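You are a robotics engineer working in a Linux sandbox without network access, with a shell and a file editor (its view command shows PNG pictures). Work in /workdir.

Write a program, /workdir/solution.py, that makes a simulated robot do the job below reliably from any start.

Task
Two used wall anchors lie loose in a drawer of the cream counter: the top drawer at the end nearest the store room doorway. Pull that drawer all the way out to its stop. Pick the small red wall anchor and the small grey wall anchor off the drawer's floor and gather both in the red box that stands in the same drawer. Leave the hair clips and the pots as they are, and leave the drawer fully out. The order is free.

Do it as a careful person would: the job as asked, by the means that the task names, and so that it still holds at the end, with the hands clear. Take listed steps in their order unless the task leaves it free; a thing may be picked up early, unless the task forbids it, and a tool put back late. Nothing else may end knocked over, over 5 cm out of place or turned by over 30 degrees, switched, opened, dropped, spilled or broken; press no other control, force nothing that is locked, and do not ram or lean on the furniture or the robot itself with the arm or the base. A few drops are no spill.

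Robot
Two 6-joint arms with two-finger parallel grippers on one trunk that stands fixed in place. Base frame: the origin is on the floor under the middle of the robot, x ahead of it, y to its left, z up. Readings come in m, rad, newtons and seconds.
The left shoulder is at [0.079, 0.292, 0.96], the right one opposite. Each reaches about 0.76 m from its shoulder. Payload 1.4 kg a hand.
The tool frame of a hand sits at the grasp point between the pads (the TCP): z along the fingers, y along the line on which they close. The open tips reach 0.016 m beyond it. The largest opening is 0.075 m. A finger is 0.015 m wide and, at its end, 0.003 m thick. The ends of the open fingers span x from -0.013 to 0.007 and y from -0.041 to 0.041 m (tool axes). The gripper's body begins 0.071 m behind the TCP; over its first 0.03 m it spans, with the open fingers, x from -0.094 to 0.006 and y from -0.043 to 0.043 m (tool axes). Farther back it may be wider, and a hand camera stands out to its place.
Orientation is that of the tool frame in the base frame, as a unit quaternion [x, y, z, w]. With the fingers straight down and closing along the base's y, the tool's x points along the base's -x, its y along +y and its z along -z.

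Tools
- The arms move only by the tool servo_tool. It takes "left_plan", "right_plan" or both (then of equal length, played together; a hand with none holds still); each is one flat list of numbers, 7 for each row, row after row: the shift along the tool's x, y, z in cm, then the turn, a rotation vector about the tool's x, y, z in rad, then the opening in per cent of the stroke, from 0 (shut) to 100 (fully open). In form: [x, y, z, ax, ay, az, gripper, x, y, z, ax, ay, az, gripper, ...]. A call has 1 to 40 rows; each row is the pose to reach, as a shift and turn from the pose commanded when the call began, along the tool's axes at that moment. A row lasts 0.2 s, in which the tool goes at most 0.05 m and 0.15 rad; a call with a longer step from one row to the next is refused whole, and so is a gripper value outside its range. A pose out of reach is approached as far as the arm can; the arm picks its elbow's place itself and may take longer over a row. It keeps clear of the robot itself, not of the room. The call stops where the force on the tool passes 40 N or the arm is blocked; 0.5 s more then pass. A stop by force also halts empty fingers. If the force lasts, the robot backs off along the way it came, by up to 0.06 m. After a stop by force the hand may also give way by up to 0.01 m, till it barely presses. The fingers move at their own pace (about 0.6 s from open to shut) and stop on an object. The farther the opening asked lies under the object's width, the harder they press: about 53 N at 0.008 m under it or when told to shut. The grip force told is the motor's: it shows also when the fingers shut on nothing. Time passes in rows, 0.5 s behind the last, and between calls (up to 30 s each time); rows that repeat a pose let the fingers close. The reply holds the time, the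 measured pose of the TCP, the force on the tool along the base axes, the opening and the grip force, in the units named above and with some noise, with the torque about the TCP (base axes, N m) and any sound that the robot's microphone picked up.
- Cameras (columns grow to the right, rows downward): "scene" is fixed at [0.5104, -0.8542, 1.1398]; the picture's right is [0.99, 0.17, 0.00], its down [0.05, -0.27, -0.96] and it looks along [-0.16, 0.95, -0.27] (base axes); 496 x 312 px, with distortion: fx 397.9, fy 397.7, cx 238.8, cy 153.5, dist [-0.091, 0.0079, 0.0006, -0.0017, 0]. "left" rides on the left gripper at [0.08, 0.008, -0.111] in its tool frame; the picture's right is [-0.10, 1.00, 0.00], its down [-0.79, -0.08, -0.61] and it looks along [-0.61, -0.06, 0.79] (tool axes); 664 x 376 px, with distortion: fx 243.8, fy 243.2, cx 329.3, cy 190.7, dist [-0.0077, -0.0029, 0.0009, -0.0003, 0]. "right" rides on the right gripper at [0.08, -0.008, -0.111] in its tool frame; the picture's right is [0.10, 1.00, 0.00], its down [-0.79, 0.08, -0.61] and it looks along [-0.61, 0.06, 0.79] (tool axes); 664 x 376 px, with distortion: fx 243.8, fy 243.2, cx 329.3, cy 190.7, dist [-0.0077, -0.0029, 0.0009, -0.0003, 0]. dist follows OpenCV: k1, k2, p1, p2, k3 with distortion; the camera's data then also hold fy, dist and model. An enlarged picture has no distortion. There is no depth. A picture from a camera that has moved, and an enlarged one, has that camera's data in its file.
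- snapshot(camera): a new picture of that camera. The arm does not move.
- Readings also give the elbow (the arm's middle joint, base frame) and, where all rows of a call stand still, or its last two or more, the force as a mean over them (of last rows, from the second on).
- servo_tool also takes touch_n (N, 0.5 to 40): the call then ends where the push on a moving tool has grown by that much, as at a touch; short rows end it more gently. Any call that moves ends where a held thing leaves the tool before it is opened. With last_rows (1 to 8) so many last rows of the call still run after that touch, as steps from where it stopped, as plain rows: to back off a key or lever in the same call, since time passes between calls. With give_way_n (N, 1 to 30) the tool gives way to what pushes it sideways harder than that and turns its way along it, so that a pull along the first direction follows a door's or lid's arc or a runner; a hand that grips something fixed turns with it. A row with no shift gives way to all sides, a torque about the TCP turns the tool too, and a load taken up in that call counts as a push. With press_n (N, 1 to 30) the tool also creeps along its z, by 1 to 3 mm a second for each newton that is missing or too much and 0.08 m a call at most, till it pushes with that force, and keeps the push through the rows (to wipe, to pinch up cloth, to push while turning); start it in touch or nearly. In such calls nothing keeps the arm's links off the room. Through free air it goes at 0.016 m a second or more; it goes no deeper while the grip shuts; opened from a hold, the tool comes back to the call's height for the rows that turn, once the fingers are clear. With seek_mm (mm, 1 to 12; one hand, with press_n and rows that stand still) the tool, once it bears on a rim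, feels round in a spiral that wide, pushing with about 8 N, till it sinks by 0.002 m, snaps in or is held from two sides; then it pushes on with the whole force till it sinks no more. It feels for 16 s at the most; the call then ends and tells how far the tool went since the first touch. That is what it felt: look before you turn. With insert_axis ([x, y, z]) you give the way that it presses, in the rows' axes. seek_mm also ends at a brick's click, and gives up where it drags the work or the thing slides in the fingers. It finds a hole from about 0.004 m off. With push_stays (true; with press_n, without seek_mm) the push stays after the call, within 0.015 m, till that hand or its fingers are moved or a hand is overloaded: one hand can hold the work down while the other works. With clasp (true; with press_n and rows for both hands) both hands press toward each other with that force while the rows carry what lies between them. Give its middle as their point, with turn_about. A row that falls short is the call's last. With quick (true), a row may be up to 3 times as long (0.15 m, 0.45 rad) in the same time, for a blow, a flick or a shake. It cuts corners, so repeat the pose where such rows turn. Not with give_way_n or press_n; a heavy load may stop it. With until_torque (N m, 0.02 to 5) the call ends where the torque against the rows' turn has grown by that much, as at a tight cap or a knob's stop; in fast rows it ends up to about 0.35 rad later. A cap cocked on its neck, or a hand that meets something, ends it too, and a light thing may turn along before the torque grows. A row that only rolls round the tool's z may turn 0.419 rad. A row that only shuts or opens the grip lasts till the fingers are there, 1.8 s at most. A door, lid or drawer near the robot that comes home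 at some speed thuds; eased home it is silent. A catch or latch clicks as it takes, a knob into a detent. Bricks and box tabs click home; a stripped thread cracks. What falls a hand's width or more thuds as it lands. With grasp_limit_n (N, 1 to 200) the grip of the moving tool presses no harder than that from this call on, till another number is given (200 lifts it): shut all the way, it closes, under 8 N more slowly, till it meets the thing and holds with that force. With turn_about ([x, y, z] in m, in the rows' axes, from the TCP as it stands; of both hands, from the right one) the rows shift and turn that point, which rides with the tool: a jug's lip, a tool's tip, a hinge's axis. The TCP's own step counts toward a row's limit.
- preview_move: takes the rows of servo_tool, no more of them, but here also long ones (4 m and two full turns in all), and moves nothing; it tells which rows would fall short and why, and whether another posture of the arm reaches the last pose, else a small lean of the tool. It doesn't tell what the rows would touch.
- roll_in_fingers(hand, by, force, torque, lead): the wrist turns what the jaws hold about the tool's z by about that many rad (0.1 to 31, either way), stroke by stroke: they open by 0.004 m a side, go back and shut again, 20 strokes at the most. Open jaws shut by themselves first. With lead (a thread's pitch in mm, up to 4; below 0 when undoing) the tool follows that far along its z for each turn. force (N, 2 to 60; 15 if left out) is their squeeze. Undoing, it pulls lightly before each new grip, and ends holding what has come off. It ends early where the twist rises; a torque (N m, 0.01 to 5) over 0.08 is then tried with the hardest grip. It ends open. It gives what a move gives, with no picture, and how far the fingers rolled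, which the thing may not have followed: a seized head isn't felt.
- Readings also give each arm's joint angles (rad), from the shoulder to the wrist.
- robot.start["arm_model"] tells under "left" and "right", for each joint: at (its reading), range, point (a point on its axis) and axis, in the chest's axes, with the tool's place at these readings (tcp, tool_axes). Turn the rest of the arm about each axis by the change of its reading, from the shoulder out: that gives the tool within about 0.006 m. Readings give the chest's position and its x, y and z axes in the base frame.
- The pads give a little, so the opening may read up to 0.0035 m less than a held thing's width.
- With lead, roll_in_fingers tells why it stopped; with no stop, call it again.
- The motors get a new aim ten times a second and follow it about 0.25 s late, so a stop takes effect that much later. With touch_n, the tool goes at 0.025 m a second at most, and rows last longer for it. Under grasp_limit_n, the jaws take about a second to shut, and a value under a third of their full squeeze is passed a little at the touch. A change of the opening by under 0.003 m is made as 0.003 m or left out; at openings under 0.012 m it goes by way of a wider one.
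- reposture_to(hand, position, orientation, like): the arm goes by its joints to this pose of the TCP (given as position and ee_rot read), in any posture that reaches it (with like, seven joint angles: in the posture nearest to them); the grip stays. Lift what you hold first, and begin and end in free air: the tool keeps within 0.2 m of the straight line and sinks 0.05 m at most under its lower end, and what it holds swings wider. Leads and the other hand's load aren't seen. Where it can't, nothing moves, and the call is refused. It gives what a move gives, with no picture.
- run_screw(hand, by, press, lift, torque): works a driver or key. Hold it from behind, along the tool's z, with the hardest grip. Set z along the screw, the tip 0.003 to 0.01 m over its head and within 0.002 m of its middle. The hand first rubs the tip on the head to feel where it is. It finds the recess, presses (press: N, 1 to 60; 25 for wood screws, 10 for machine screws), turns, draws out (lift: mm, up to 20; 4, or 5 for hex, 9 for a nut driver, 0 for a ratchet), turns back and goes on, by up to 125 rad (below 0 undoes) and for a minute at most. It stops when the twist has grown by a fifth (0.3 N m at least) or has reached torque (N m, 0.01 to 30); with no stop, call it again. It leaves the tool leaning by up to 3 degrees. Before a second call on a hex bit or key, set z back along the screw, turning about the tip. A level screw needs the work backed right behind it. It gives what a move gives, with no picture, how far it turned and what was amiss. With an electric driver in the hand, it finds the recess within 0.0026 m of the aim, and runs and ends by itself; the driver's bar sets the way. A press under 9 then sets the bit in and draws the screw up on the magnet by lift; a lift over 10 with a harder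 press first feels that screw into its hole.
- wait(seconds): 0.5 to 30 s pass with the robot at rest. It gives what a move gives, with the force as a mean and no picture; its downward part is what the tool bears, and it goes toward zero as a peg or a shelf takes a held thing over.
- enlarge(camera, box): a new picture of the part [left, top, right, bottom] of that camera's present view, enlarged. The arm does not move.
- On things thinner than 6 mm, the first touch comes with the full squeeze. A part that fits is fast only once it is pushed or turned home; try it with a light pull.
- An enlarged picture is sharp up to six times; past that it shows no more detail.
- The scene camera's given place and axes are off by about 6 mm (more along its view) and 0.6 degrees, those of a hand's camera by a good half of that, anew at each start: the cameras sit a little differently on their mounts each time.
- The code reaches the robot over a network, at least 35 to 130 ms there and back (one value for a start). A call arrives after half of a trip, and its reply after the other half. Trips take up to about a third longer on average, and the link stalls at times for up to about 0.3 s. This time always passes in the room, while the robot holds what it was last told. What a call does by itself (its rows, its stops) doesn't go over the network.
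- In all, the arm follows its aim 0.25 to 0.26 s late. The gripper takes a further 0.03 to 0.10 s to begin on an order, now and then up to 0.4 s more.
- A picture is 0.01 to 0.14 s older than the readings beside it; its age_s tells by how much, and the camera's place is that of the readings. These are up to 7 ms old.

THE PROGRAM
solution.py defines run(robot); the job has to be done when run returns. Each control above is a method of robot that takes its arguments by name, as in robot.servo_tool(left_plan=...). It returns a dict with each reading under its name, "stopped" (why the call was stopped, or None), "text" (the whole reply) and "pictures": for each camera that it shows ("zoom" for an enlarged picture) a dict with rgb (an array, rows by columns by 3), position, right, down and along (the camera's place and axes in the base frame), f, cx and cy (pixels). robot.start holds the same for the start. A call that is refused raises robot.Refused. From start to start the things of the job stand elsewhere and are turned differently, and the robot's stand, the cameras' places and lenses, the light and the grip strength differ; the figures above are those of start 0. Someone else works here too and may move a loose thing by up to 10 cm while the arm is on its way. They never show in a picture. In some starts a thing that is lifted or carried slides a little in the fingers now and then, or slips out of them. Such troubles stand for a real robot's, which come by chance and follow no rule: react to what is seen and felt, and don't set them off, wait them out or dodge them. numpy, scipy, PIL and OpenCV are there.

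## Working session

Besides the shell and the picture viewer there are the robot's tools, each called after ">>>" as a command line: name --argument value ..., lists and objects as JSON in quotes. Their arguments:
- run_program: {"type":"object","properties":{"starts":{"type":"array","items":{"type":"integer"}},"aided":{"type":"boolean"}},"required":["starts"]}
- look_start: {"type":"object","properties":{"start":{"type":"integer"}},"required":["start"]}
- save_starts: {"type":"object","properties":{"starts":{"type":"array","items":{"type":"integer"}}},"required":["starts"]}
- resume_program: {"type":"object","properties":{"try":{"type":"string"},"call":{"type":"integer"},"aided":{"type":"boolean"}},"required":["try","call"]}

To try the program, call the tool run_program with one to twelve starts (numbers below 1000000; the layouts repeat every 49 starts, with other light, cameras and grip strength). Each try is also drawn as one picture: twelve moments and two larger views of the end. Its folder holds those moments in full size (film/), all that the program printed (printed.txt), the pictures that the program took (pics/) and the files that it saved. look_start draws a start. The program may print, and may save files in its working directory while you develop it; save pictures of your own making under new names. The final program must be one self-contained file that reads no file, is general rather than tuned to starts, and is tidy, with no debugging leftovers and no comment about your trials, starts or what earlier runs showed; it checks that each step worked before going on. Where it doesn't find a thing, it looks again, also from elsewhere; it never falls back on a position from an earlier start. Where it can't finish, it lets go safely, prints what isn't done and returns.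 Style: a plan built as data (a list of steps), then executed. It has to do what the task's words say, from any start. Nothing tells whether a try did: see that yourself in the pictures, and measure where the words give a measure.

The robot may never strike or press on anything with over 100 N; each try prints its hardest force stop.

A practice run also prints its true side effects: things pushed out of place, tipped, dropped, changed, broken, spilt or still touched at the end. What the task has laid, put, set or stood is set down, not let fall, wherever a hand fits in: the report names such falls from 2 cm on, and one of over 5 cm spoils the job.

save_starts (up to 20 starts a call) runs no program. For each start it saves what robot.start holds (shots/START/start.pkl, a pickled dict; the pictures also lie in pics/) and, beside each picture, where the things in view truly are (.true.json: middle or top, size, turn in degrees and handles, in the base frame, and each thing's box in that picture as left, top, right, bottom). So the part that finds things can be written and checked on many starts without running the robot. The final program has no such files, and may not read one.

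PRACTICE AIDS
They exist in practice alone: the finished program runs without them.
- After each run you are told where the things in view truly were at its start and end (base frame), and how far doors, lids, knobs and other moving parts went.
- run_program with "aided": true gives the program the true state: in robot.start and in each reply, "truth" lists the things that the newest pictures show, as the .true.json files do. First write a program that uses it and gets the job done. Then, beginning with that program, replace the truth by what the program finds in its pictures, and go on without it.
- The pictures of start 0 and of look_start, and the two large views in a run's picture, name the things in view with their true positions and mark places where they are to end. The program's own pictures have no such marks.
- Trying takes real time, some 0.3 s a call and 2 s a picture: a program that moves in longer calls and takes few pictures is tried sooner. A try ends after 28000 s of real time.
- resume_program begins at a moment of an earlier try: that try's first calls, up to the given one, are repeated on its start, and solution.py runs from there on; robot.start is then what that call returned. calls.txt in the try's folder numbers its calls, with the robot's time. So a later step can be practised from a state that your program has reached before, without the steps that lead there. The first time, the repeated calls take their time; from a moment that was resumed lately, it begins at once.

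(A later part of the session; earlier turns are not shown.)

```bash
        return frame(self.reply[hand + "_position"], Rotation.from_quat(self.reply[hand + "_ee_rot"]).as_matrix())

    def width(self, hand):
        return self.reply[hand + "_grip_width"]

    def tool(self, hand):
        """Where the hand truly is."""
        return self.estimate.tool(hand, arm_joints(hand, self.reading(hand)))

    def aimed(self, hand):
        """Where the hand would truly be if it had reached its command."""
        return self.estimate.tool(hand, arm_joints(hand, self.aim[hand]))

    def look(self, hand):
        """Takes a picture and learns from it; tells whether it fitted the counter."""
        view = View(hand, self.robot.snapshot(camera=hand)["pictures"][hand])
        if hand not in self.told_mount:
            self.told_mount[hand] = inv(self.reading(hand)) @ view.told
            self.estimate.mount[hand] = fit_mount(view, self.told_mount[hand], self.width(hand))
        view.mask_hand(self.estimate.mount[hand], self.width(hand))
        fitted = self.estimate.take(view, arm_joints(hand, view.told @ inv(self.told_mount[hand])))
        self.contents.fresh = set()
        if view.out > 0.15 and (fitted or self.estimate.doubt(hand) < 0.004):
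            self.contents.update(view)
        self.last_view[hand] = view
        return fitted

    def play(self, hand, legs, speed=0.15, opening=None, **options):
        """Runs the joint paths one after the other; tells why the robot stopped, if it did."""
        self.opening[hand] = self.opening[hand] if opening is None else opening
        self.parked.discard(hand)
        poses = []
        for leg in legs:
            tools = arm_chain(hand, leg)[0]
            steps = between(tools[:-1], tools[1:])
            rows = np.r_[0, np.cumsum(np.maximum(norm(steps[:, :3]) / (0.2 * speed), norm(steps[:, 3:]) / 0.11) + 1e-6)]
            marks = np.linspace(0, rows[-1], int(np.ceil(rows[-1])) + 1)[1:]
            poses += list(arm_chain(hand, np.transpose([np.interp(marks, rows, joint) for joint in leg.T]))[0])
            poses.append(poses[-1])
        for first in range(0, len(poses), 40):
            batch = np.array(poses[first:first + 40])
            rows = np.c_[between(self.aim[hand], batch) * [100, 100, 100, 1, 1, 1],
                         np.full(len(batch), 100 * self.opening[hand] / STROKE)]
            self.reply = self.robot.servo_tool(**{hand + "_plan": rows.ravel().tolist()}, **options)
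            self.aim[hand] = batch[-1]
            if self.reply["stopped"]:
                self.aim[hand] = self.reading(hand)
                return self.reply["stopped"]
        return None

    def slide(self, hand, *goals, **options):
        """Goes straight from pose to pose."""
        way = (self.aimed(hand),) + goals
        return self.play(hand, [self.estimate.joints(hand, line(a, b))[0] for a, b in zip(way, way[1:])], **options)

    def grip(self, hand, opening):
        self.slide(hand, self.aimed(hand), opening=opening)
        return self.width(hand)

    def settle(self, hand, goal, tolerance=0.002, **options):
        """Goes straight to a pose and then makes up for the arm's friction and sag."""
        lead = np.zeros(3)
        for _ in range(4):
            stopped = self.slide(hand, shifted(goal, lead), **{"speed": 0.06, **options})
            if stopped:
                raise Trouble(f"the {hand} hand was stopped: {stopped}")
            miss = goal[:3, 3] - self.tool(hand)[:3, 3]
            if norm(miss) < tolerance:
                break
            lead = np.clip(lead + miss, -0.015, 0.015)

    def back_off(self, hand, *shifts):
        """Leaves a contact by these shifts; in free air the command and the hand are then taken to agree again."""
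        here = self.tool(hand)
        self.slide(hand, *[shifted(here, by) for by in np.cumsum(shifts, 0)], speed=0.1)
        if self.astray(hand):
            self.aim[hand] = self.reading(hand)

    def astray(self, hand):
        miss = between(self.aim[hand], self.reading(hand))
        return norm(miss[:3]) > 0.015 or norm(miss[3:]) > 0.035

    def clearance(self, hand, q, opening, blocks, things=None):
        """The least gap to the blocks, the robot's own beam and the things in the drawer, at each row of joints."""
        estimate = self.estimate
        true = q + estimate.state[estimate.OFFSETS[hand]]
        centres, radii = arm_balls(hand, true, opening)
        tool = arm_chain(hand, true)[0]
        centres = np.concatenate([centres, carried(tool, self.load[hand])], -2)
        radii = np.r_[radii, np.full(len(self.load[hand]), ANCHOR_RADIUS)] + 0.025 * norm(centres - tool[..., None, :3, 3])
        places = carried(estimate.arm_frame(hand), centres)
        gaps = np.minimum(block_distance(places, blocks), block_distance(centres, BEAM[None]) - 0.008)
        if things is not None:
            gaps = np.minimum(gaps, things(places + [estimate.out, 0, 0]))
        return (gaps - radii).min(-1)

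    def blocks(self, floor=True):
        solid = furniture(self.estimate.out)
        return np.r_[surroundings(self.estimate.out), solid if floor else solid[:-1]]

    def route(self, hand, goal, opening):
        """The shortest clear way: draw back from here, swing by the joints, and go straight in at the goal."""
        blocks, things = self.blocks(), self.contents.distance()

        def escapes(end):
            ways = [np.zeros(3)] + [length * way for length in (0.03, 0.07, 0.12, 0.18, 0.25) for way in (
                UP, -end[:3, 2], unit(UP + [-1, 0, 0]), unit(UP + [0.5, 0, 0]))]
            for way in ways:
                q, room = self.estimate.joints(hand, line(end, shifted(end, way), 8))
                if room.min() >= min(0.03, room[0] - 0.005):
                    yield q, norm(way), self.clearance(hand, q, opening, blocks, things)

        leaving, arriving = list(escapes(self.aimed(hand))), list(escapes(goal))
        wanted = min(0.02, leaving[0][2][0] - 0.002, arriving[0][2][0] - 0.002)
        best, best_gap = None, min(wanted, 0.004) - 1e-6
        for (out, up, out_gaps), (into, down, in_gaps) in sorted(product(leaving, arriving), key=lambda p: p[0][1] + p[1][1]):
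            gap = min(out_gaps.min(), in_gaps.min())
            if gap > best_gap:
                swing = np.linspace(out[-1], into[-1], 8 + int(20 * np.abs(out[-1] - into[-1]).max()))
                gaps = self.clearance(hand, swing, opening, blocks, things)
                far = np.minimum(np.arange(len(swing)) + 30 * up, np.arange(len(swing))[::-1] + 30 * down)
                gap = min(gap, (gaps - np.minimum(0.003 * far, max(0, 0.012 - wanted))).min())
                if gap > best_gap:
                    best, best_gap = [out] * int(up > 0) + [swing] + [into[::-1]] * int(down > 0), gap
                    if gap >= wanted:
                        break
        if best is None:
            raise Trouble(f"no clear way for the {hand} hand")
        return best

    def travel(self, hand, goal, opening=None, speed=0.17):
        opening = self.opening[hand] if opening is None else opening
        for _ in range(3):
            legs = self.route(hand, goal, max(opening, self.width(hand)))
            stopped = self.play(hand, legs, speed, opening)
            if stopped:
                raise Trouble(f"the {hand} hand was stopped: {stopped}")
            if not self.astray(hand):
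                return
            self.aim[hand] = self.reading(hand)
        raise Trouble(f"the {hand} hand does not reach its goal")

    def park(self, hand):
        """Puts the hand beside its shoulder, clear of the counter and of the other arm's work."""
        if hand not in self.parked:
            tries = grid([0.2, 0.26, 0.14], [0.42, 0.36, 0.5])
            goals = self.estimate.robot_frame() @ frame(
                np.c_[tries * [1, SIDE[hand]], np.full(len(tries), 1.03)], hand_axes([20 * SIDE[hand], 5, 0]))
            q, room = self.estimate.joints(hand, goals)
            gaps = np.minimum(self.clearance(hand, q, STROKE, self.blocks()), 0.05)
            self.travel(hand, goals[(gaps - (room < 0.05)).argmax()], speed=0.2)
            self.parked.add(hand)

    def use(self, hand):
        self.park("left" if hand == "right" else "right")

    def cheapest(self, hand, poses, cost, gaps, wanted, least):
        """The index and cost of the best of the poses, a row of each holding one way; `gaps` tells how clear they are."""
        q, room = self.estimate.joints(hand, poses)
        room = room.min(1)
        cost = cost + 30 * np.maximum(0.2 - room, 0) ** 2 + np.where(room < 0.04, np.inf, 0)
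        order, best = np.argsort(cost), (None, np.inf)
        for first in range(0, len(order), 120):
            batch = order[first:first + 120]
            batch = batch[cost[batch] < best[1]]
            if not len(batch):
                break
            gap = gaps(q[batch]).min(1)
            total = cost[batch] + 3 * np.maximum(1 - gap / wanted, 0) ** 2 + np.where(gap < least, np.inf, 0)
            if total.min() < best[1]:
                best = batch[total.argmin()], total.min()
        return best

    def swing_cost(self, hand, poses):
        """Favours the hand at work, and poses near the one that it has."""
        turn = np.abs(self.estimate.joints(hand, poses)[0] - arm_joints(hand, self.aim[hand])).max(-1)
        return 0.15 * np.minimum(turn, 0.3) / 0.3 + 0.05 * turn + 0.2 * (hand in self.parked)


E
python3 - <<'E'
s=open('/workdir/src/b_see.py').read()
s=s.replace('''    def drift(self, hand, q):''','''    def doubt(self, hand):
        """How far the camera may be from where its last picture was taken to be."""
        slope = self.linearised(hand, self.seen_at[hand], self.state)[1][:3]
        return np.sqrt(np.trace(slope @ self.spread @ slope.T))

    def drift(self, hand, q):''')
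open('/workdir/src/b_see.py','w').write(s)
E
cat > src/e_task.py <<'E'
# ------------------------------------------------------------------------------------------------------ the job

COLOURS = "red", "grey"
HANDLE_OPENING, HOOK_Z = 0.038, 0.821
HOVER, STAND_OFF, LAST_LOOK, CARRY = 0.058, 0.13, 0.015, 0.062

Grasp = namedtuple("Grasp", "hand pose opening width sink cost")


class Job(Hands):
    """The steps of the job. Each checks its own result and raises Trouble where that is not as it should be."""

    def find_counter(self):
        lookouts = [None] + [(x, lean, turn) for x, lean in ((0.31, 20), (0.25, 5)) for turn in (0, 30, -30)]
        waiting = list(SIDE)
        for lookout in lookouts:
            for hand in list(waiting):
                if lookout is not None:
                    x, lean, turn = lookout
                    goal = frame([x, 0.19 * SIDE[hand], 1.02], hand_axes([turn, lean, 0]))
                    self.play(hand, [np.linspace(arm_joints(hand, self.aim[hand]), arm_joints(hand, goal), 10)])
                if self.look(hand):
                    waiting.remove(hand)
            if self.estimate.located and (lookout is not None or not waiting):
                return
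        raise Trouble("the counter is not in sight")

    def most_out(self):
        """How far the drawer can come before its front would meet the robot's beam."""
        outs = np.arange(0.1, TRAVEL + 0.0005, 0.001)
        corners = grid(FACE - outs, [-HALF_FRONT, HALF_FRONT], [PANEL_TOP])
        ahead = carried(inv(self.estimate.robot_frame()), corners)[:, 0].reshape(-1, 2).min(1)
        return outs[ahead > BEAM[1, 0]].max(initial=0.1)

    def plan_pull(self):
        """The hand and the poses with which to take the handle and pull it as far as there is room for the hand."""
        now, plans = self.estimate.out, []
        for hand, side, first, last, far in product(SIDE, (1, -1), (45, 35, 55), (20, 30), (0.33, 0.3, 0.27, 0.24, 0.21)):
            outs = np.linspace(now, far, 6)
            lean = np.interp(outs, [0.08, far], [first, last])
            poses = frame(at_height(np.c_[-outs, 0 * outs], HANDLE_Z), hand_axes(side * np.c_[0 * lean - 90, 0 * lean, lean]))
            q, room = self.estimate.joints(hand, np.r_[[poses[0] @ pose((0, 0, -0.1))], poses])
            if far > now and far < self.most_out() - 0.02 and room.min() > 0.03:
                plans.append((far + min(room.min(), 0.25) / 2 - abs(first - 45) / 500 - last / 2000, hand, poses, q, outs))
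        for _, hand, poses, q, outs in sorted(plans, key=lambda plan: -plan[0]):
            beam = block_distance(arm_balls(hand, q[-1], HANDLE_OPENING)[0], BEAM[None]).min()
            gaps = [self.clearance(hand, row, HANDLE_OPENING, np.r_[furniture(out), surroundings(out)[1:]])
                    for row, out in zip(q[1:], outs)]
            if beam > 0.045 and min(gaps) > 0.003:
                return hand, poses
        raise Trouble("no hand reaches the drawer's handle")

    def pull_handle(self):
        if self.estimate.out > 0.2:
            return
        hand, poses = self.plan_pull()
        self.use(hand)
        for back in 0.1, 0.14, 0.08:
            self.travel(hand, poses[0] @ pose((0, 0, -back)), HANDLE_OPENING)
            if self.look(hand):
                break
        else:
            raise Trouble("the handle is not where it was seen")
        poses[0, 0, 3] = -self.estimate.out
        self.settle(hand, poses[0] @ pose((0, 0, -0.03)), 0.003, speed=0.1)
        self.settle(hand, poses[0], 0.005, touch_n=18)
        held = 0.006 < self.grip(hand, 0) < 0.014
        if held:
            self.play(hand, [self.estimate.joints(hand, np.r_[[self.aimed(hand)], poses[1:]])[0]], speed=0.07)
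            held = self.width(hand) > 0.006
            self.estimate.set_out(-self.tool(hand)[0, 3], 0.005 if held else 0.05)
            self.slide(hand, self.tool(hand))
        self.grip(hand, HANDLE_OPENING)
        self.back_off(hand, -0.04 * self.tool(hand)[:3, 2])
        self.look(hand)
        if self.estimate.out < 0.2:
            raise Trouble("the drawer did not come out")

    def draw_to_stop(self):
        """The handle ends up too near the robot for a hand, so the last stretch is pulled from behind the front."""
        most = self.most_out()
        tries = grid([0, 0.06, -0.06], [0, 8, 16])

        def hooked(behind, high=HOOK_Z):
            return frame(np.c_[np.full(len(tries), PANEL_BACK + behind), tries[:, 0], np.full(len(tries), high)],
                         hand_axes(np.outer(tries[:, 1], [0, 1, 0])))

        way = np.stack([hooked(0.035 - self.estimate.out, 0.9), hooked(0.035 - self.estimate.out), hooked(-most)], 1)
        plans = {hand: self.cheapest(hand, way, np.abs(tries) @ [2, 0.05] + 0.5 * (hand in self.parked),
                                     lambda q: self.clearance(hand, q[:, :2], 0, self.blocks()), 0.012, 0.004) for hand in SIDE}
        hand = min(plans, key=lambda h: plans[h][1])
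        choice = plans[hand][0]
        if choice is None:
            raise Trouble("no hand reaches behind the drawer's front")
        self.use(hand)
        self.travel(hand, way[choice, 0], 0)
        self.look(hand)
        self.settle(hand, hooked(0.035 - self.estimate.out, 0.9)[choice], 0.008)
        self.settle(hand, hooked(0.035 - self.estimate.out)[choice], 0.008, speed=0.08)
        aim = max(self.estimate.out, most - 0.02)
        reached = -1
        while aim < most + 0.11:
            stopped = self.slide(hand, hooked(FINGER_FRONT - aim)[choice], speed=0.05)
            edge = carried(self.tool(hand), np.array([[FINGER_FRONT, 0, HOOK_Z - PANEL_TOP]]))[0]
            before, reached = reached, PANEL_BACK - edge[0]
            if stopped or (reached > most - 0.012 and reached - before < 0.004):
                break
            aim += 0.015
        self.estimate.set_out(min(reached, TRAVEL), 0.006)
        self.back_off(hand, [0.03, 0, 0], 0.08 * UP)
        if not self.look(hand):
            self.survey(np.ones_like(self.contents.unseen))
        if self.estimate.out < most - (0.004 if most > TRAVEL - 0.001 else 0.02):
            raise Trouble("the drawer is not at its stop")

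    def survey(self, wanted):
        """Looks from where most of the wanted part of the floor is in sight."""
        spots = at_height(INSIDE[::14, ::14][wanted[::14, ::14]], LYING) - [self.estimate.out, 0, 0]
        tries = grid([0.1, 0.17, 0.24, 0.31], np.linspace(-0.18, 0.18, 7), [0.92, 0.97], np.arange(-75, 76, 25), [0, 12, 25])
        poses = frame(tries[:, :3] - [self.estimate.out, 0, 0], hand_axes(np.c_[tries[:, 3:], np.zeros(len(tries))]))
        tall = np.array([[o.min(0), o.max(0)] for o in self.contents.outlines()]).reshape(-1, 2, 3) - [self.estimate.out, 0, 0]
        plans = {}
        for hand in SIDE:
            view, cameras = self.last_view[hand], poses @ self.estimate.mount[hand]
            view.mask_hand(self.estimate.mount[hand], 0)
            eyes = cameras[:, None, :3, 3]
            shown = view.in_sight(view.pixels(spots, cameras)) & ~hidden(eyes, spots, np.r_[furniture(self.estimate.out), tall])
            worth = (shown * np.minimum(0.36 / norm(spots - eyes), 1) ** 2).sum(1) / max(len(spots), 1)
            again = sum(np.exp(-(norm(eyes[:, 0] - eye) / 0.06) ** 2) for eye in self.viewpoints)
            plans[hand] = self.cheapest(hand, poses[:, None], 4 * (1 - worth) + again + self.swing_cost(hand, poses),
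                                        lambda q: self.clearance(hand, q, 0, self.blocks()), 0.03, 0.015)
        hand = min(plans, key=lambda h: plans[h][1])
        if plans[hand][0] is None:
            raise Trouble("no hand can look into the drawer")
        self.use(hand)
        self.travel(hand, poses[plans[hand][0]], 0)
        self.look(hand)
        self.viewpoints.append(self.last_view[hand].pose[:3, 3])

    def unseen_floor(self):
        """The floor that no picture has shown yet, without what the box and the pots stand on."""
        unseen = self.contents.unseen & (MAP[..., 0] < self.estimate.out + TOP_FRONT)
        for outline in self.contents.outlines():
            unseen &= norm(MAP - outline[:, :2].mean(0)) > np.ptp(outline[:, :2], axis=0).mean() / 2 + 0.018
        return unseen

    def search(self, found, most=6):
        """Looks over the floor, and all over again if need be, till `found` says so."""
        self.viewpoints = []
        for _ in range(most):
            if found():
                break
            if self.unseen_floor().sum() < 400:
                self.contents.unseen[:] = True
            self.survey(self.unseen_floor())
        return found()

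    def find_things(self):
        contents = self.contents
        self.viewpoints = []
        self.survey(np.ones_like(contents.unseen) & (MAP[..., 0] < 0.42))
        self.search(lambda: contents.box is not None and sum(a.whole for a in contents.anchors.values()) == len(COLOURS))
        if contents.box is None:
            raise Trouble("the red box is not in sight")

    def plan_grasp(self, anchor):
        """The best way to pinch the anchor, across it or else end to end, with the fingertips on the floor."""
        things, blocks, plans = self.contents.distance(spare=anchor), self.blocks(floor=False), []
        centre, along = at_height(anchor.centre, LYING) - [self.estimate.out, 0, 0], heading(anchor.angle)
        leans, rolls = np.arange(-20, 46, 5), np.arange(-24, 25, 4)
        across = grid((np.c_[[0, 180]] + [0, -10, 10, -20, 20, -30, 30]).ravel(), leans, rolls, [0, -0.005, 0.005, -0.01, 0.01])
        for tries, opening, width, base in ((across, 0.028, 2 * ANCHOR_RADIUS, 0), (across, 0.02, 2 * ANCHOR_RADIUS, 0.6),
                                            (grid([90, -90], leans, rolls / 2, [0]), 0.056, ANCHOR_LENGTH, 2.5)):
            axes = hand_axes(tries[:, :3] + [np.degrees(anchor.angle), 0, 0])
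            tips = grid([-0.004, FINGER_FRONT], [-width / 2 - 0.003, width / 2 + 0.003], [TIP])
            depth = (-(tips @ axes[:, 2].T).min(0) - ANCHOR_RADIUS) / -axes[:, 2, 2]
            poses = frame(centre + tries[:, 3:] * along - depth[:, None] * axes[..., 2], axes)
            sink = (opening - width) / 2 * np.abs(axes[:, 2, 1])
            way = np.stack([shifted(poses, (sink[:, None] + up) * UP) for up in (0, 0.025, HOVER)], 1)
            skew = (tries[:, 0] + 45) % 90 - 45
            cost = base + (skew / 22) ** 2 + ((tries[:, 1] - 8) / 35) ** 2 + (tries[:, 2] / 14) ** 2 + (tries[:, 3] / 0.011) ** 2
            for hand in SIDE:
                limit = min([plan.cost for plan in plans], default=np.inf)
                total = cost + self.swing_cost(hand, way[:, 2])
                k, total = self.cheapest(hand, way, np.where(total < limit, total, np.inf),
                                         lambda q: self.clearance(hand, q, opening, blocks, things), 0.008, 0.001)
                if k is not None:
                    plans.append(Grasp(hand, way[k, 0], opening, width, sink[k], total))
                    self.note = tries[k] if total < limit else self.note  # DEV
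        if not plans:
            raise Trouble("there is no room to take the anchor")
        return min(plans, key=lambda plan: plan.cost)

    def above(self, hand, goal, height, beside, turned):
        miss = self.tool(hand)[:3, 3] - goal[:3, 3]
        return miss[2] < height + 0.015 and norm(miss[:2]) < beside and norm(between(goal, self.tool(hand))[3:]) < turned

    def pick(self, colour):
        """Closes in on the anchor, looking at it again on the way, and lifts it; tells which hand holds it."""
        contents, grasp, planned_for = self.contents, None, None
        for _ in range(10):
            if not self.search(lambda: colour in contents.anchors):
                raise Trouble(f"the {colour} anchor is not in sight")
            anchor = contents.anchors[colour]
            grasp = self.plan_grasp(anchor)
            hand = grasp.hand
            if colour in contents.fresh and self.above(hand, grasp.pose, HOVER, 0.015, 0.2):
                self.settle(hand, shifted(grasp.pose, HOVER * UP), 0.006, opening=grasp.opening)
                self.settle(hand, shifted(grasp.pose, LAST_LOOK * UP), 0.003, touch_n=14)
                self.look(hand)
                seen = contents.anchors.get(colour)
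                if seen is not None and norm(seen.centre - anchor.centre) < 0.006 and abs(np.sin(seen.angle - anchor.angle)) < 0.25:
                    break
                self.back_off(hand, (HOVER - LAST_LOOK) * UP)
            else:
                near = self.above(hand, grasp.pose, STAND_OFF, 0.06, 0.6)
                self.use(hand)
                self.travel(hand, self.reachable(hand, grasp.pose, HOVER if near else STAND_OFF), grasp.opening)
            self.look(hand)
        else:
            raise Trouble(f"the {colour} anchor could not be lined up")
        goal = shifted(grasp.pose, at_height(seen.centre - anchor.centre, 0))
        self.touch_down(hand, goal, 0.003)
        if self.tool(hand)[2, 3] > goal[2, 3] + 0.005:
            raise Trouble("the fingers did not reach the floor")
        self.slide(hand, shifted(self.aimed(hand), -grasp.sink * UP), opening=0)
        load = carried(inv(self.tool(hand)), anchor_points(seen) - [self.estimate.out, 0, 0])
        self.load[hand] = load * [1, grasp.width == ANCHOR_LENGTH, 1]
        self.held_width = grasp.width
        del contents.anchors[colour]
        if self.holds(hand):
            self.slide(hand, shifted(goal, CARRY * UP), speed=0.06)
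        if not self.holds(hand):
            raise Trouble(f"the {colour} anchor did not stay in the fingers")
        return hand

    def reachable(self, hand, goal, height):
        """The pose this high above the goal, or the highest one below that which is in reach and clear."""
        poses = shifted(goal, np.linspace(height, HOVER, 6)[:, None] * UP)
        q, room = self.estimate.joints(hand, poses)
        fine = (room > 0.04) & (self.clearance(hand, q, 0.03, self.blocks()) > 0.008)
        return poses[fine.argmax() if fine.any() else -1]

    def touch_down(self, hand, goal, press):
        """Goes down to the goal, with the command leading as it does now and `press` metres farther."""
        for _ in range(3):
            miss = goal[:3, 3] - self.tool(hand)[:3, 3]
            before = self.tool(hand)[2, 3]
            stopped = self.slide(hand, shifted(self.aimed(hand), miss - press * UP), touch_n=12)
            now = self.tool(hand)[2, 3]
            if stopped or now < goal[2, 3] + 0.001 or before - now < 0.0005:
                return

    def holds(self, hand):
        return -0.005 < self.width(hand) - self.held_width < 0.004

    def plan_release(self, hand):
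        """The best pose in which to lay what the hand holds on the box's floor."""
        things, blocks = self.contents.distance(), self.blocks(floor=False)
        tries = grid([-0.022, -0.011, 0, 0.011, 0.022], [-0.014, 0, 0.014], np.arange(-180, 180, 12), np.arange(-20, 41, 10), [-20, -10, 0, 10, 20])
        axes = hand_axes(tries[:, 2:] + [np.degrees(self.contents.box[2]) % 12, 0, 0])
        opening, load = self.held_width + 0.01, self.load[hand]
        tips = grid([-0.004, FINGER_FRONT], [-opening / 2 - 0.003, opening / 2 + 0.003], [TIP])
        lowest = np.minimum((tips @ axes[:, 2].T).min(0), (load @ axes[:, 2].T).min(0) - ANCHOR_RADIUS)
        places = carried(box_frame(self.contents.box), at_height(tries[:, :2], 0))[:, :2] - (axes @ load.mean(0))[:, :2]
        poses = frame(np.c_[places - [self.estimate.out, 0], BOX_FLOOR + 0.002 - lowest], axes)
        way = np.stack([shifted(poses, up * UP) for up in (0, 0.02, 0.04, CARRY)], 1)
        slant = axes[:, 2] @ unit(load[-1] - load[0])
        cost = (slant / 0.35) ** 2 + (tries[:, 4] / 30) ** 2 + 2 * self.swing_cost(hand, way[:, -1])
        cost += 0.3 * norm((tries[:, :2] - [0.02 if self.contents.boxed else -0.02, 0]) / 0.02) ** 2
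        k, _ = self.cheapest(hand, way, cost, lambda q: self.clearance(hand, q, opening, blocks, things), 0.011, 0.002)
        if k is None:
            raise Trouble("there is no room to reach into the box")
        self.note = tries[k]  # DEV
        return poses[k]

    def place(self, hand, colour):
        contents = self.contents
        for _ in range(8):
            if contents.box is None:
                self.survey(MAP[..., 0] < 0.35)
                continue
            goal = self.plan_release(hand)
            if "box" in contents.fresh and self.above(hand, goal, CARRY, 0.03, 0.3):
                break
            self.travel(hand, shifted(goal, CARRY * UP), speed=0.1)
            self.look(hand)
            if not self.holds(hand):
                raise Trouble(f"the {colour} anchor slipped out")
        else:
            raise Trouble("the red box could not be lined up")
        self.settle(hand, shifted(goal, (CARRY - 0.008) * UP), 0.004)
        self.settle(hand, shifted(goal, 0.012 * UP), 0.005, touch_n=12)
        self.touch_down(hand, goal, 0)
        if self.tool(hand)[2, 3] > goal[2, 3] + 0.015:
            raise Trouble("the fingers did not reach the box's floor")
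        laid = carried(self.tool(hand), self.load[hand]) + [self.estimate.out, 0, 0]
        contents.boxed[colour] = carried(inv(box_frame(contents.box)), laid)
        self.grip(hand, self.held_width + 0.01)
        self.load[hand] = np.zeros((0, 3))
        self.back_off(hand, (CARRY + 0.01) * UP)
        self.look(hand)

    def gather(self, colour):
        self.place(self.pick(colour), colour)

    def withdraw(self):
        for hand in sorted(SIDE, key=lambda h: h in self.parked):
            self.park(hand)


PLAN = [
    ("find the cream counter", Job.find_counter, ()),
    ("pull the drawer out by its handle", Job.pull_handle, ()),
    ("bring the drawer to its stop", Job.draw_to_stop, ()),
    ("find the box and the anchors", Job.find_things, ()),
    ("put the red anchor in the box", Job.gather, ("red",)),
    ("put the grey anchor in the box", Job.gather, ("grey",)),
    ("take the hands away", Job.withdraw, ()),
]


def run(robot):
    job = Job(robot)
    for name, step, arguments in PLAN:
        try:
            step(job, *arguments)
        except Trouble as trouble:
            print("not done:", name, "-", trouble)
            return
E
cat > tools/dev.py <<'E'


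# ======== dev tail
import pickle as _pk, time as _tm, traceback as _tb
np.set_printoptions(precision=1, suppress=True, linewidth=220)
class _Log:
    def __init__(s, robot):
        s.r = robot; s.start = robot.start; s.Refused = robot.Refused; s.n = 0; s.save('start', {}, robot.start)
    def save(s, name, kw, rep):
        _pk.dump((name, kw, rep), open(f'call{s.n:03d}.pkl', 'wb')); s.n += 1
        if 'truth' in rep: s.truth = rep['truth']
    def __getattr__(s, name):
        def f(**kw):
            rep = getattr(s.r, name)(**kw); s.save(name, kw, rep); return rep
        return f
def _wrap(cls, name, after):
    o = getattr(cls, name)
    def f(self, *a, **k):
        t = _tm.process_time(); r = o(self, *a, **k); after(self, r, _tm.process_time() - t, *a, **k); return r
    setattr(cls, name, f)
def _who():
    return '<'.join(f.name for f in _tb.extract_stack()[::-1] if f.name in Job.__dict__ or f.name in('settle','travel','back_off','grip','park'))
def _play(j, r, t, hand, legs, *a, **k):
    T = j.tool(hand); A = j.aimed(hand)
    print(f"#{j.robot.n-1} t{j.reply['clock']:.0f} {hand[0]} {_who()} legs{len(legs)} at", (T[:3, 3] + [j.estimate.out, 0, 0]) * 1000, 'lag', (T - A)[:3, 3] * 1000, '%.1fd' % np.degrees(norm(between(T, A)[3:])),
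          'F', np.array(j.reply[hand + '_ft_force']), 'w %.1f' % (1000 * j.width(hand)), r or '', [k for k in j.reply if 'reach' in k or 'meet' in k or 'sound' in k or 'heard' in k] or '')
def _truth(j):
    out = []
    D = [t for t in j.robot.start.get('truth', []) if 'far right top drawer' in t['name']]
    if not D: return ''
    a = -np.array(D[0]['axis']); a /= norm(a); A = np.array([a, np.cross(UP, a), UP]).T; o = np.array(D[0]['handles'][0]) * [1, 1, 0]
    d = [t['now'] for t in j.robot.truth if 'far right top drawer' in t['name']]
    d = d[0] if d else j.estimate.out
    for t in j.robot.truth:
        if 'anchor' in t['name'] or 'spent' in t['name']:
            X = A.T @ (np.array(t['centre']) - o) + [d, 0, 0]
            out.append('%s(%.0f %.0f %.0f y%.0f)' % (t['name'][0], *(X * 1000), (t['yaw'] - np.degrees(np.arctan2(a[1], a[0]))) % 180))
    return 'TRUE out %.1f ' % (d * 1000) + ' '.join(out)
def _look(j, r, t, hand):
    v = j.last_view[hand]; c = j.contents; f = v.fit
    print(f"#{j.robot.n-1} LOOK {hand[0]} {r} {f.found}/{f.expected} chi{f.surprise:.0f} step", f.step[:3] * 1000, np.degrees(f.step[3:6]), 'out %.1f' % (1000 * j.estimate.out), sorted(c.fresh),
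          '' if c.box is None else 'box(%.0f %.0f y%.0f)' % (c.box[0] * 1000, c.box[1] * 1000, np.degrees(c.box[2]) % 180),
          *['%s(%.0f %.0f y%.0f %s)' % (k, *(a.centre * 1000), np.degrees(a.angle) % 180, 'W' if a.whole else '?') for k, a in c.anchors.items()], 'pots', np.ravel(c.pots) * 1000, _truth(j), '%.1fs' % t)
    _pk.dump(dict(hand=hand, pose=v.pose, out=v.out, mount=j.estimate.mount[hand], w=j.width(hand), fitted=r), open(f'look{j.robot.n-1:03d}.pkl', 'wb'))
_wrap(Hands, 'play', _play); _wrap(Hands, 'look', _look)
_wrap(Job, 'plan_grasp', lambda j, r, t, a: print('  GRASP', r.hand, 'yaw,lean,roll', j.note[:3], 'off', j.note[3] * 1000, 'open', r.opening, 'cost %.2f' % r.cost, 'z %.1f' % (r.pose[2, 3] * 1000), '%.1fs' % t))
_wrap(Job, 'plan_release', lambda j, r, t, h: print('  RELEASE', j.note[:2] * 1000, j.note[2:], 'z %.1f' % (r[2, 3] * 1000), '%.1fs' % t))
_run = run
def run(robot):
    try: _run(_Log(robot))
    except Exception: print(_tb.format_exc())
E
tools/build.sh tools/dev.py; python3 -c "import solution"; wc solution.py
```

```text
 1356  8417 72029 solution.py
```

>>> run_program --starts '[15,2]' --aided true

```text
start 15: the program ran to its end; ended at 183 s after 72 calls; force stops 0; side effects: none; picture: runs/008_start15/film.png
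truly, at the start (base frame, m): grooming counter far right top drawer middle [0.859, 0.0, 0.729], slid to 0.0 (shut 0.0, open 0.39)
truly, at the end (base frame, m): grooming counter far right top drawer middle [0.47, 0.0, 0.729], slid to 0.3896 (shut 0.0, open 0.39); wall anchor middle [0.381, -0.129, 0.703], turned -76.0 degrees; spent battery box middle [0.391, -0.126, 0.719], turned -160.0 degrees; wall anchor middle [0.582, -0.19, 0.7], turned -75.0 degrees; hair wax pot middle [0.66, -0.11, 0.716], turned 180.0 degrees; hair wax pot middle [0.66, -0.01, 0.716], turned 180.0 degrees; hair clip middle [0.525, -0.008, 0.699], turned -90.0 degrees; hair clip middle [0.493, -0.01, 0.699], turned -85.0 degrees; hair clip middle [0.466, -0.008, 0.699], turned -91.0 degrees; hair clip middle [0.435, -0.009, 0.699], turned -92.0 degrees; hair clip middle [0.405, -0.009, 0.699], turned -92.0 degrees; hair clip middle [0.525, 0.067, 0.699], turned -88.0 degrees; hair clip middle [0.494, 0.069, 0.699], turned -92.0 degrees; hair clip middle [0.375, -0.009, 0.699], turned -95.0 degrees; hair clip middle [0.465, 0.067, 0.699], turned -91.0 degrees; hair clip middle [0.435, 0.068, 0.699], turned -90.0 degrees
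truly, parts that move: grooming counter far right top drawer slides from 0 (shut) to 390 (open) mm: 0 at the start, 0 to 390 on the way, 389.6 at the end; grooming counter far right second drawer slides from 0 (shut) to 390 (open) mm: 0 at the start, 0 to 0 on the way, 0 at the end; pink toothbrush button slides from 0 (shut) to 3 (open) mm: -0 at the start, -0 to -0 on the way, -0 at the end; blue toothbrush button slides from 0 (shut) to 3 (open) mm: -0 at the start, -0 to -0 on the way, -0 at the end
6 1.0s
#61 t154 r travel<pick<gather legs3 at [ 326.7 -186.   780.5] lag [0.3 4.7 7.9] 0.5d F [-5.6 -1.9  1.6] w 28.0  
#62 LOOK r True 117/178 chi2 step [1.5 0.9 0.1] [ 0.1 -0.1 -0.1] out 390.3 ['box'] box(134 -130 y19) grey(329 -192 y104 W) pots [] TRUE out 389.6 w(126 -129 703 y104) s(136 -126 719 y20) w(327 -190 700 y105) 2.1s
  GRASP right yaw,lean,roll [  0. -10.  -8.] off 0.0 open 0.028 cost 0.59 z 714.6 1.1s
#63 t160 r travel<pick<gather legs3 at [ 328.4 -186.1  784.3] lag [ 2.   4.6 11.7] 1.3d F [-2.9 -1.4  1.7] w 28.0  
#64 LOOK r True 124/181 chi2 step [ 1.1  1.1 -0.6] [ 0.1 -0.2 -0.1] out 390.3 ['box'] box(133 -129 y19) grey(329 -192 y104 W) pots [] TRUE out 389.6 w(126 -129 703 y104) s(136 -126 719 y20) w(327 -190 700 y105) 2.1s
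  GRASP right yaw,lean,roll [  0. -10.  -8.] off 0.0 open 0.028 cost 0.59 z 714.6 1.1s
#65 t166 r travel<pick<gather legs3 at [ 327.5 -186.7  783.3] lag [ 1.1  4.  10.6] 1.1d F [-4.  -1.   1.9] w 28.0  
#66 LOOK r True 122/180 chi2 step [ 1.   0.4 -0.3] [ 0.1 -0.2 -0.1] out 390.4 ['box'] box(134 -130 y19) grey(329 -192 y104 W) pots [] TRUE out 389.6 w(126 -129 703 y104) s(136 -126 719 y20) w(327 -190 700 y105) 2.2s
  GRASP right yaw,lean,roll [  0. -10.  -8.] off 0.0 open 0.028 cost 0.59 z 714.6 1.1s
#67 t172 r travel<pick<gather legs3 at [ 327.3 -186.9  781.8] lag [1.  3.8 9.1] 1.2d F [-2.2 -0.6  2. ] w 28.0  
#68 LOOK r True 126/180 chi1 step [ 1.   0.6 -0.6] [ 0.1 -0.1 -0. ] out 390.4 ['box'] box(133 -129 y19) grey(329 -192 y104 W) pots [] TRUE out 389.6 w(126 -129 703 y104) s(136 -126 719 y20) w(327 -190 700 y105) 2.0s
  GRASP right yaw,lean,roll [  0. -10.  -8.] off 0.0 open 0.028 cost 0.59 z 714.6 1.0s
#69 t177 r travel<pick<gather legs3 at [ 325.6 -187.3  780.1] lag [-0.8  3.4  7.5] 0.6d F [-0.3 -0.5  2.3] w 28.0  
#70 LOOK r True 118/177 chi1 step [ 1.1  0.2 -0.3] [ 0.1 -0.   0. ] out 390.4 ['box'] box(134 -129 y18) grey(329 -192 y104 W) pots [] TRUE out 389.6 w(126 -129 703 y104) s(136 -126 719 y20) w(327 -190 700 y105) 2.1s
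  GRASP right yaw,lean,roll [  0. -10.  -8.] off 0.0 open 0.028 cost 0.59 z 714.6 1.0s
#71 t183 r travel<pick<gather legs3 at [ 326.6 -187.8  781.5] lag [0.2 2.9 8.9] 0.7d F [-6.4 -2.8  0.7] w 28.0  
#72 LOOK r True 126/178 chi1 step [ 0.8  0.6 -0.6] [ 0. -0. -0.] out 390.4 ['box'] box(133 -129 y19) grey(329 -192 y104 W) pots [] TRUE out 389.6 w(126 -129 703 y104) s(136 -126 719 y20) w(327 -190 700 y105) 2.1s
not done: put the grey anchor in the box - the grey anchor could not be lined up

start 2: the program ran to its end; ended at 85 s after 33 calls; force stops 0; side effects: none; picture: runs/008_start2/film.png
truly, at the start (base frame, m): grooming counter far right top drawer middle [0.759, 0.0, 0.729], slid to 0.0 (shut 0.0, open 0.39); hair brush middle [0.66, 0.212, 0.895], turned -88.0 degrees; electric toothbrush middle [0.74, -0.1, 0.988], turned -90.0 degrees
truly, at the end (base frame, m): grooming counter far right top drawer middle [0.369, 0.0, 0.729], slid to 0.39 (shut 0.0, open 0.39); wall anchor middle [0.438, -0.109, 0.7], turned -90.0 degrees; spent battery box middle [0.282, -0.143, 0.719], turned -37.0 degrees; wall anchor middle [0.43, -0.176, 0.7], turned 149.0 degrees; hair wax pot middle [0.56, -0.11, 0.716], turned 180.0 degrees; hair clip middle [0.425, 0.017, 0.699], turned -90.0 degrees; hair clip middle [0.393, 0.015, 0.699], turned -85.0 degrees; hair clip middle [0.366, 0.017, 0.699], turned -91.0 degrees; hair wax pot middle [0.56, -0.01, 0.716], turned 180.0 degrees; hair clip middle [0.335, 0.016, 0.699], turned -92.0 degrees; hair clip middle [0.305, 0.016, 0.699], turned -92.0 degrees; hair clip middle [0.425, 0.092, 0.699], turned -88.0 degrees; hair clip middle [0.275, 0.016, 0.699], turned -95.0 degrees; hair clip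 middle [0.394, 0.094, 0.699], turned -92.0 degrees; hair clip middle [0.365, 0.092, 0.699], turned -91.0 degrees; hair clip middle [0.335, 0.092, 0.699], turned -90.0 degrees
truly, parts that move: grooming counter far right top drawer slides from 0 (shut) to 390 (open) mm: 0 at the start, 0 to 390 on the way, 390 at the end; grooming counter far right second drawer slides from 0 (shut) to 390 (open) mm: 0 at the start, 0 to 0 on the way, 0 at the end; pink toothbrush button slides from 0 (shut) to 3 (open) mm: -0 at the start, -0 to -0 on the way, -0 at the end
 legs1 at [-116.2   59.4  817.6] lag [25.9 -0.6 -3.4] 5.5d F [ 9.6 -0.6 -1. ] w 0.0  
#24 t55 l back_off<draw_to_stop legs2 at [ 87.3  60.7 892.8] lag [-1.5  1.2 -4.7] 0.8d F [ 0.3 -0.1 -1.9] w 0.0  
#25 LOOK l True 318/332 chi1 step [-0.5 -0.4 -1.1] [-0.2 -0.1 -0. ] out 389.3 ['box', 'grey', 'red'] box(125 -144 y144) grey(276 -178 y149 W) red(283 -111 y92 W) pots [ 403.1 -109. ] TRUE out 390.0 w(283 -109 700 y90) s(127 -143 719 y143) w(275 -176 700 y149) 3.4s
#26 t65 l travel<survey<find_things legs1 at [169.8   1.1 922. ] lag [-0.2  1.1  2. ] 0.7d F [-4.1  2.  -1. ] w 0.0  
#27 LOOK l True 260/283 chi4 step [-1.1 -1.  -0.4] [-0.1  0.   0.1] out 390.2 ['grey', 'red'] box(125 -144 y144) grey(277 -178 y148 W) red(283 -111 y91 W) pots [ 404.3 -109.8  404.3   -9.8] TRUE out 390.0 w(283 -109 700 y90) s(127 -143 719 y143) w(275 -176 700 y149) 2.8s
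  GRASP left yaw,lean,roll [180.  20.   0.] off 0.0 open 0.028 cost 0.36 z 713.4 0.9s
#28 t73 l travel<pick<gather legs1 at [ 284.2 -103.9  844.4] lag [0.9 1.9 1. ] 0.7d F [-4.9  5.5 -1.8] w 28.1  
#29 LOOK l True 151/209 chi4 step [ 0.5 -4.4 -1.4] [ 0.5  0.  -0.3] out 390.2 ['box', 'grey', 'red'] box(125 -146 y143) grey(276 -178 y150 W) red(283 -111 y90 W) pots [ 403.1 -111.3  404.3   -9.8] TRUE out 390.0 w(283 -109 700 y90) s(127 -143 719 y143) w(275 -176 700 y149) 2.3s
  GRASP left yaw,lean,roll [180.  15.   4.] off 0.0 open 0.028 cost 0.24 z 714.4 0.9s
#30 t78 l travel<pick<gather legs1 at [ 282.5 -108.2  772. ] lag [ 0.9 -0.7 -0.4] 0.2d F [ 5.3 -6.2  0.4] w 28.1  
#31 LOOK l True 88/119 chi4 step [1.5 1.5 0. ] [-0.6  0.3  0.1] out 390.2 ['box', 'red'] box(124 -146 y142) grey(276 -178 y150 W) red(282 -111 y91 W) pots [ 402.7 -108.9  404.3   -9.8] TRUE out 390.0 w(283 -109 700 y90) s(127 -143 719 y143) w(275 -176 700 y149) 2.1s
  GRASP left yaw,lean,roll [180.  15.   4.] off 0.0 open 0.028 cost 0.14 z 714.4 1.0s
#32 t82 l settle<pick<gather legs1 at [ 279.1 -105.5  768.5] lag [-1.5  1.5 -3.9] 0.7d F [-7.7 10.4  0. ] w 28.1  
#33 t85 l settle<pick<gather legs1 at [ 282.  -107.8  735.7] lag [0. 0. 0.] 0.0d F [-0.6 -0.4 -0.2] w 28.1 stopped in row 5 (left hand): the force on the tool changed by as much as was asked; the commanded pose now lies on the row's line, as far along as the tool got 
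not done: put the red anchor in the box - the left hand was stopped: stopped in row 5 (left hand): the force on the tool changed by as much as was asked; the commanded pose now lies on the row's line, as far along as the tool got
```

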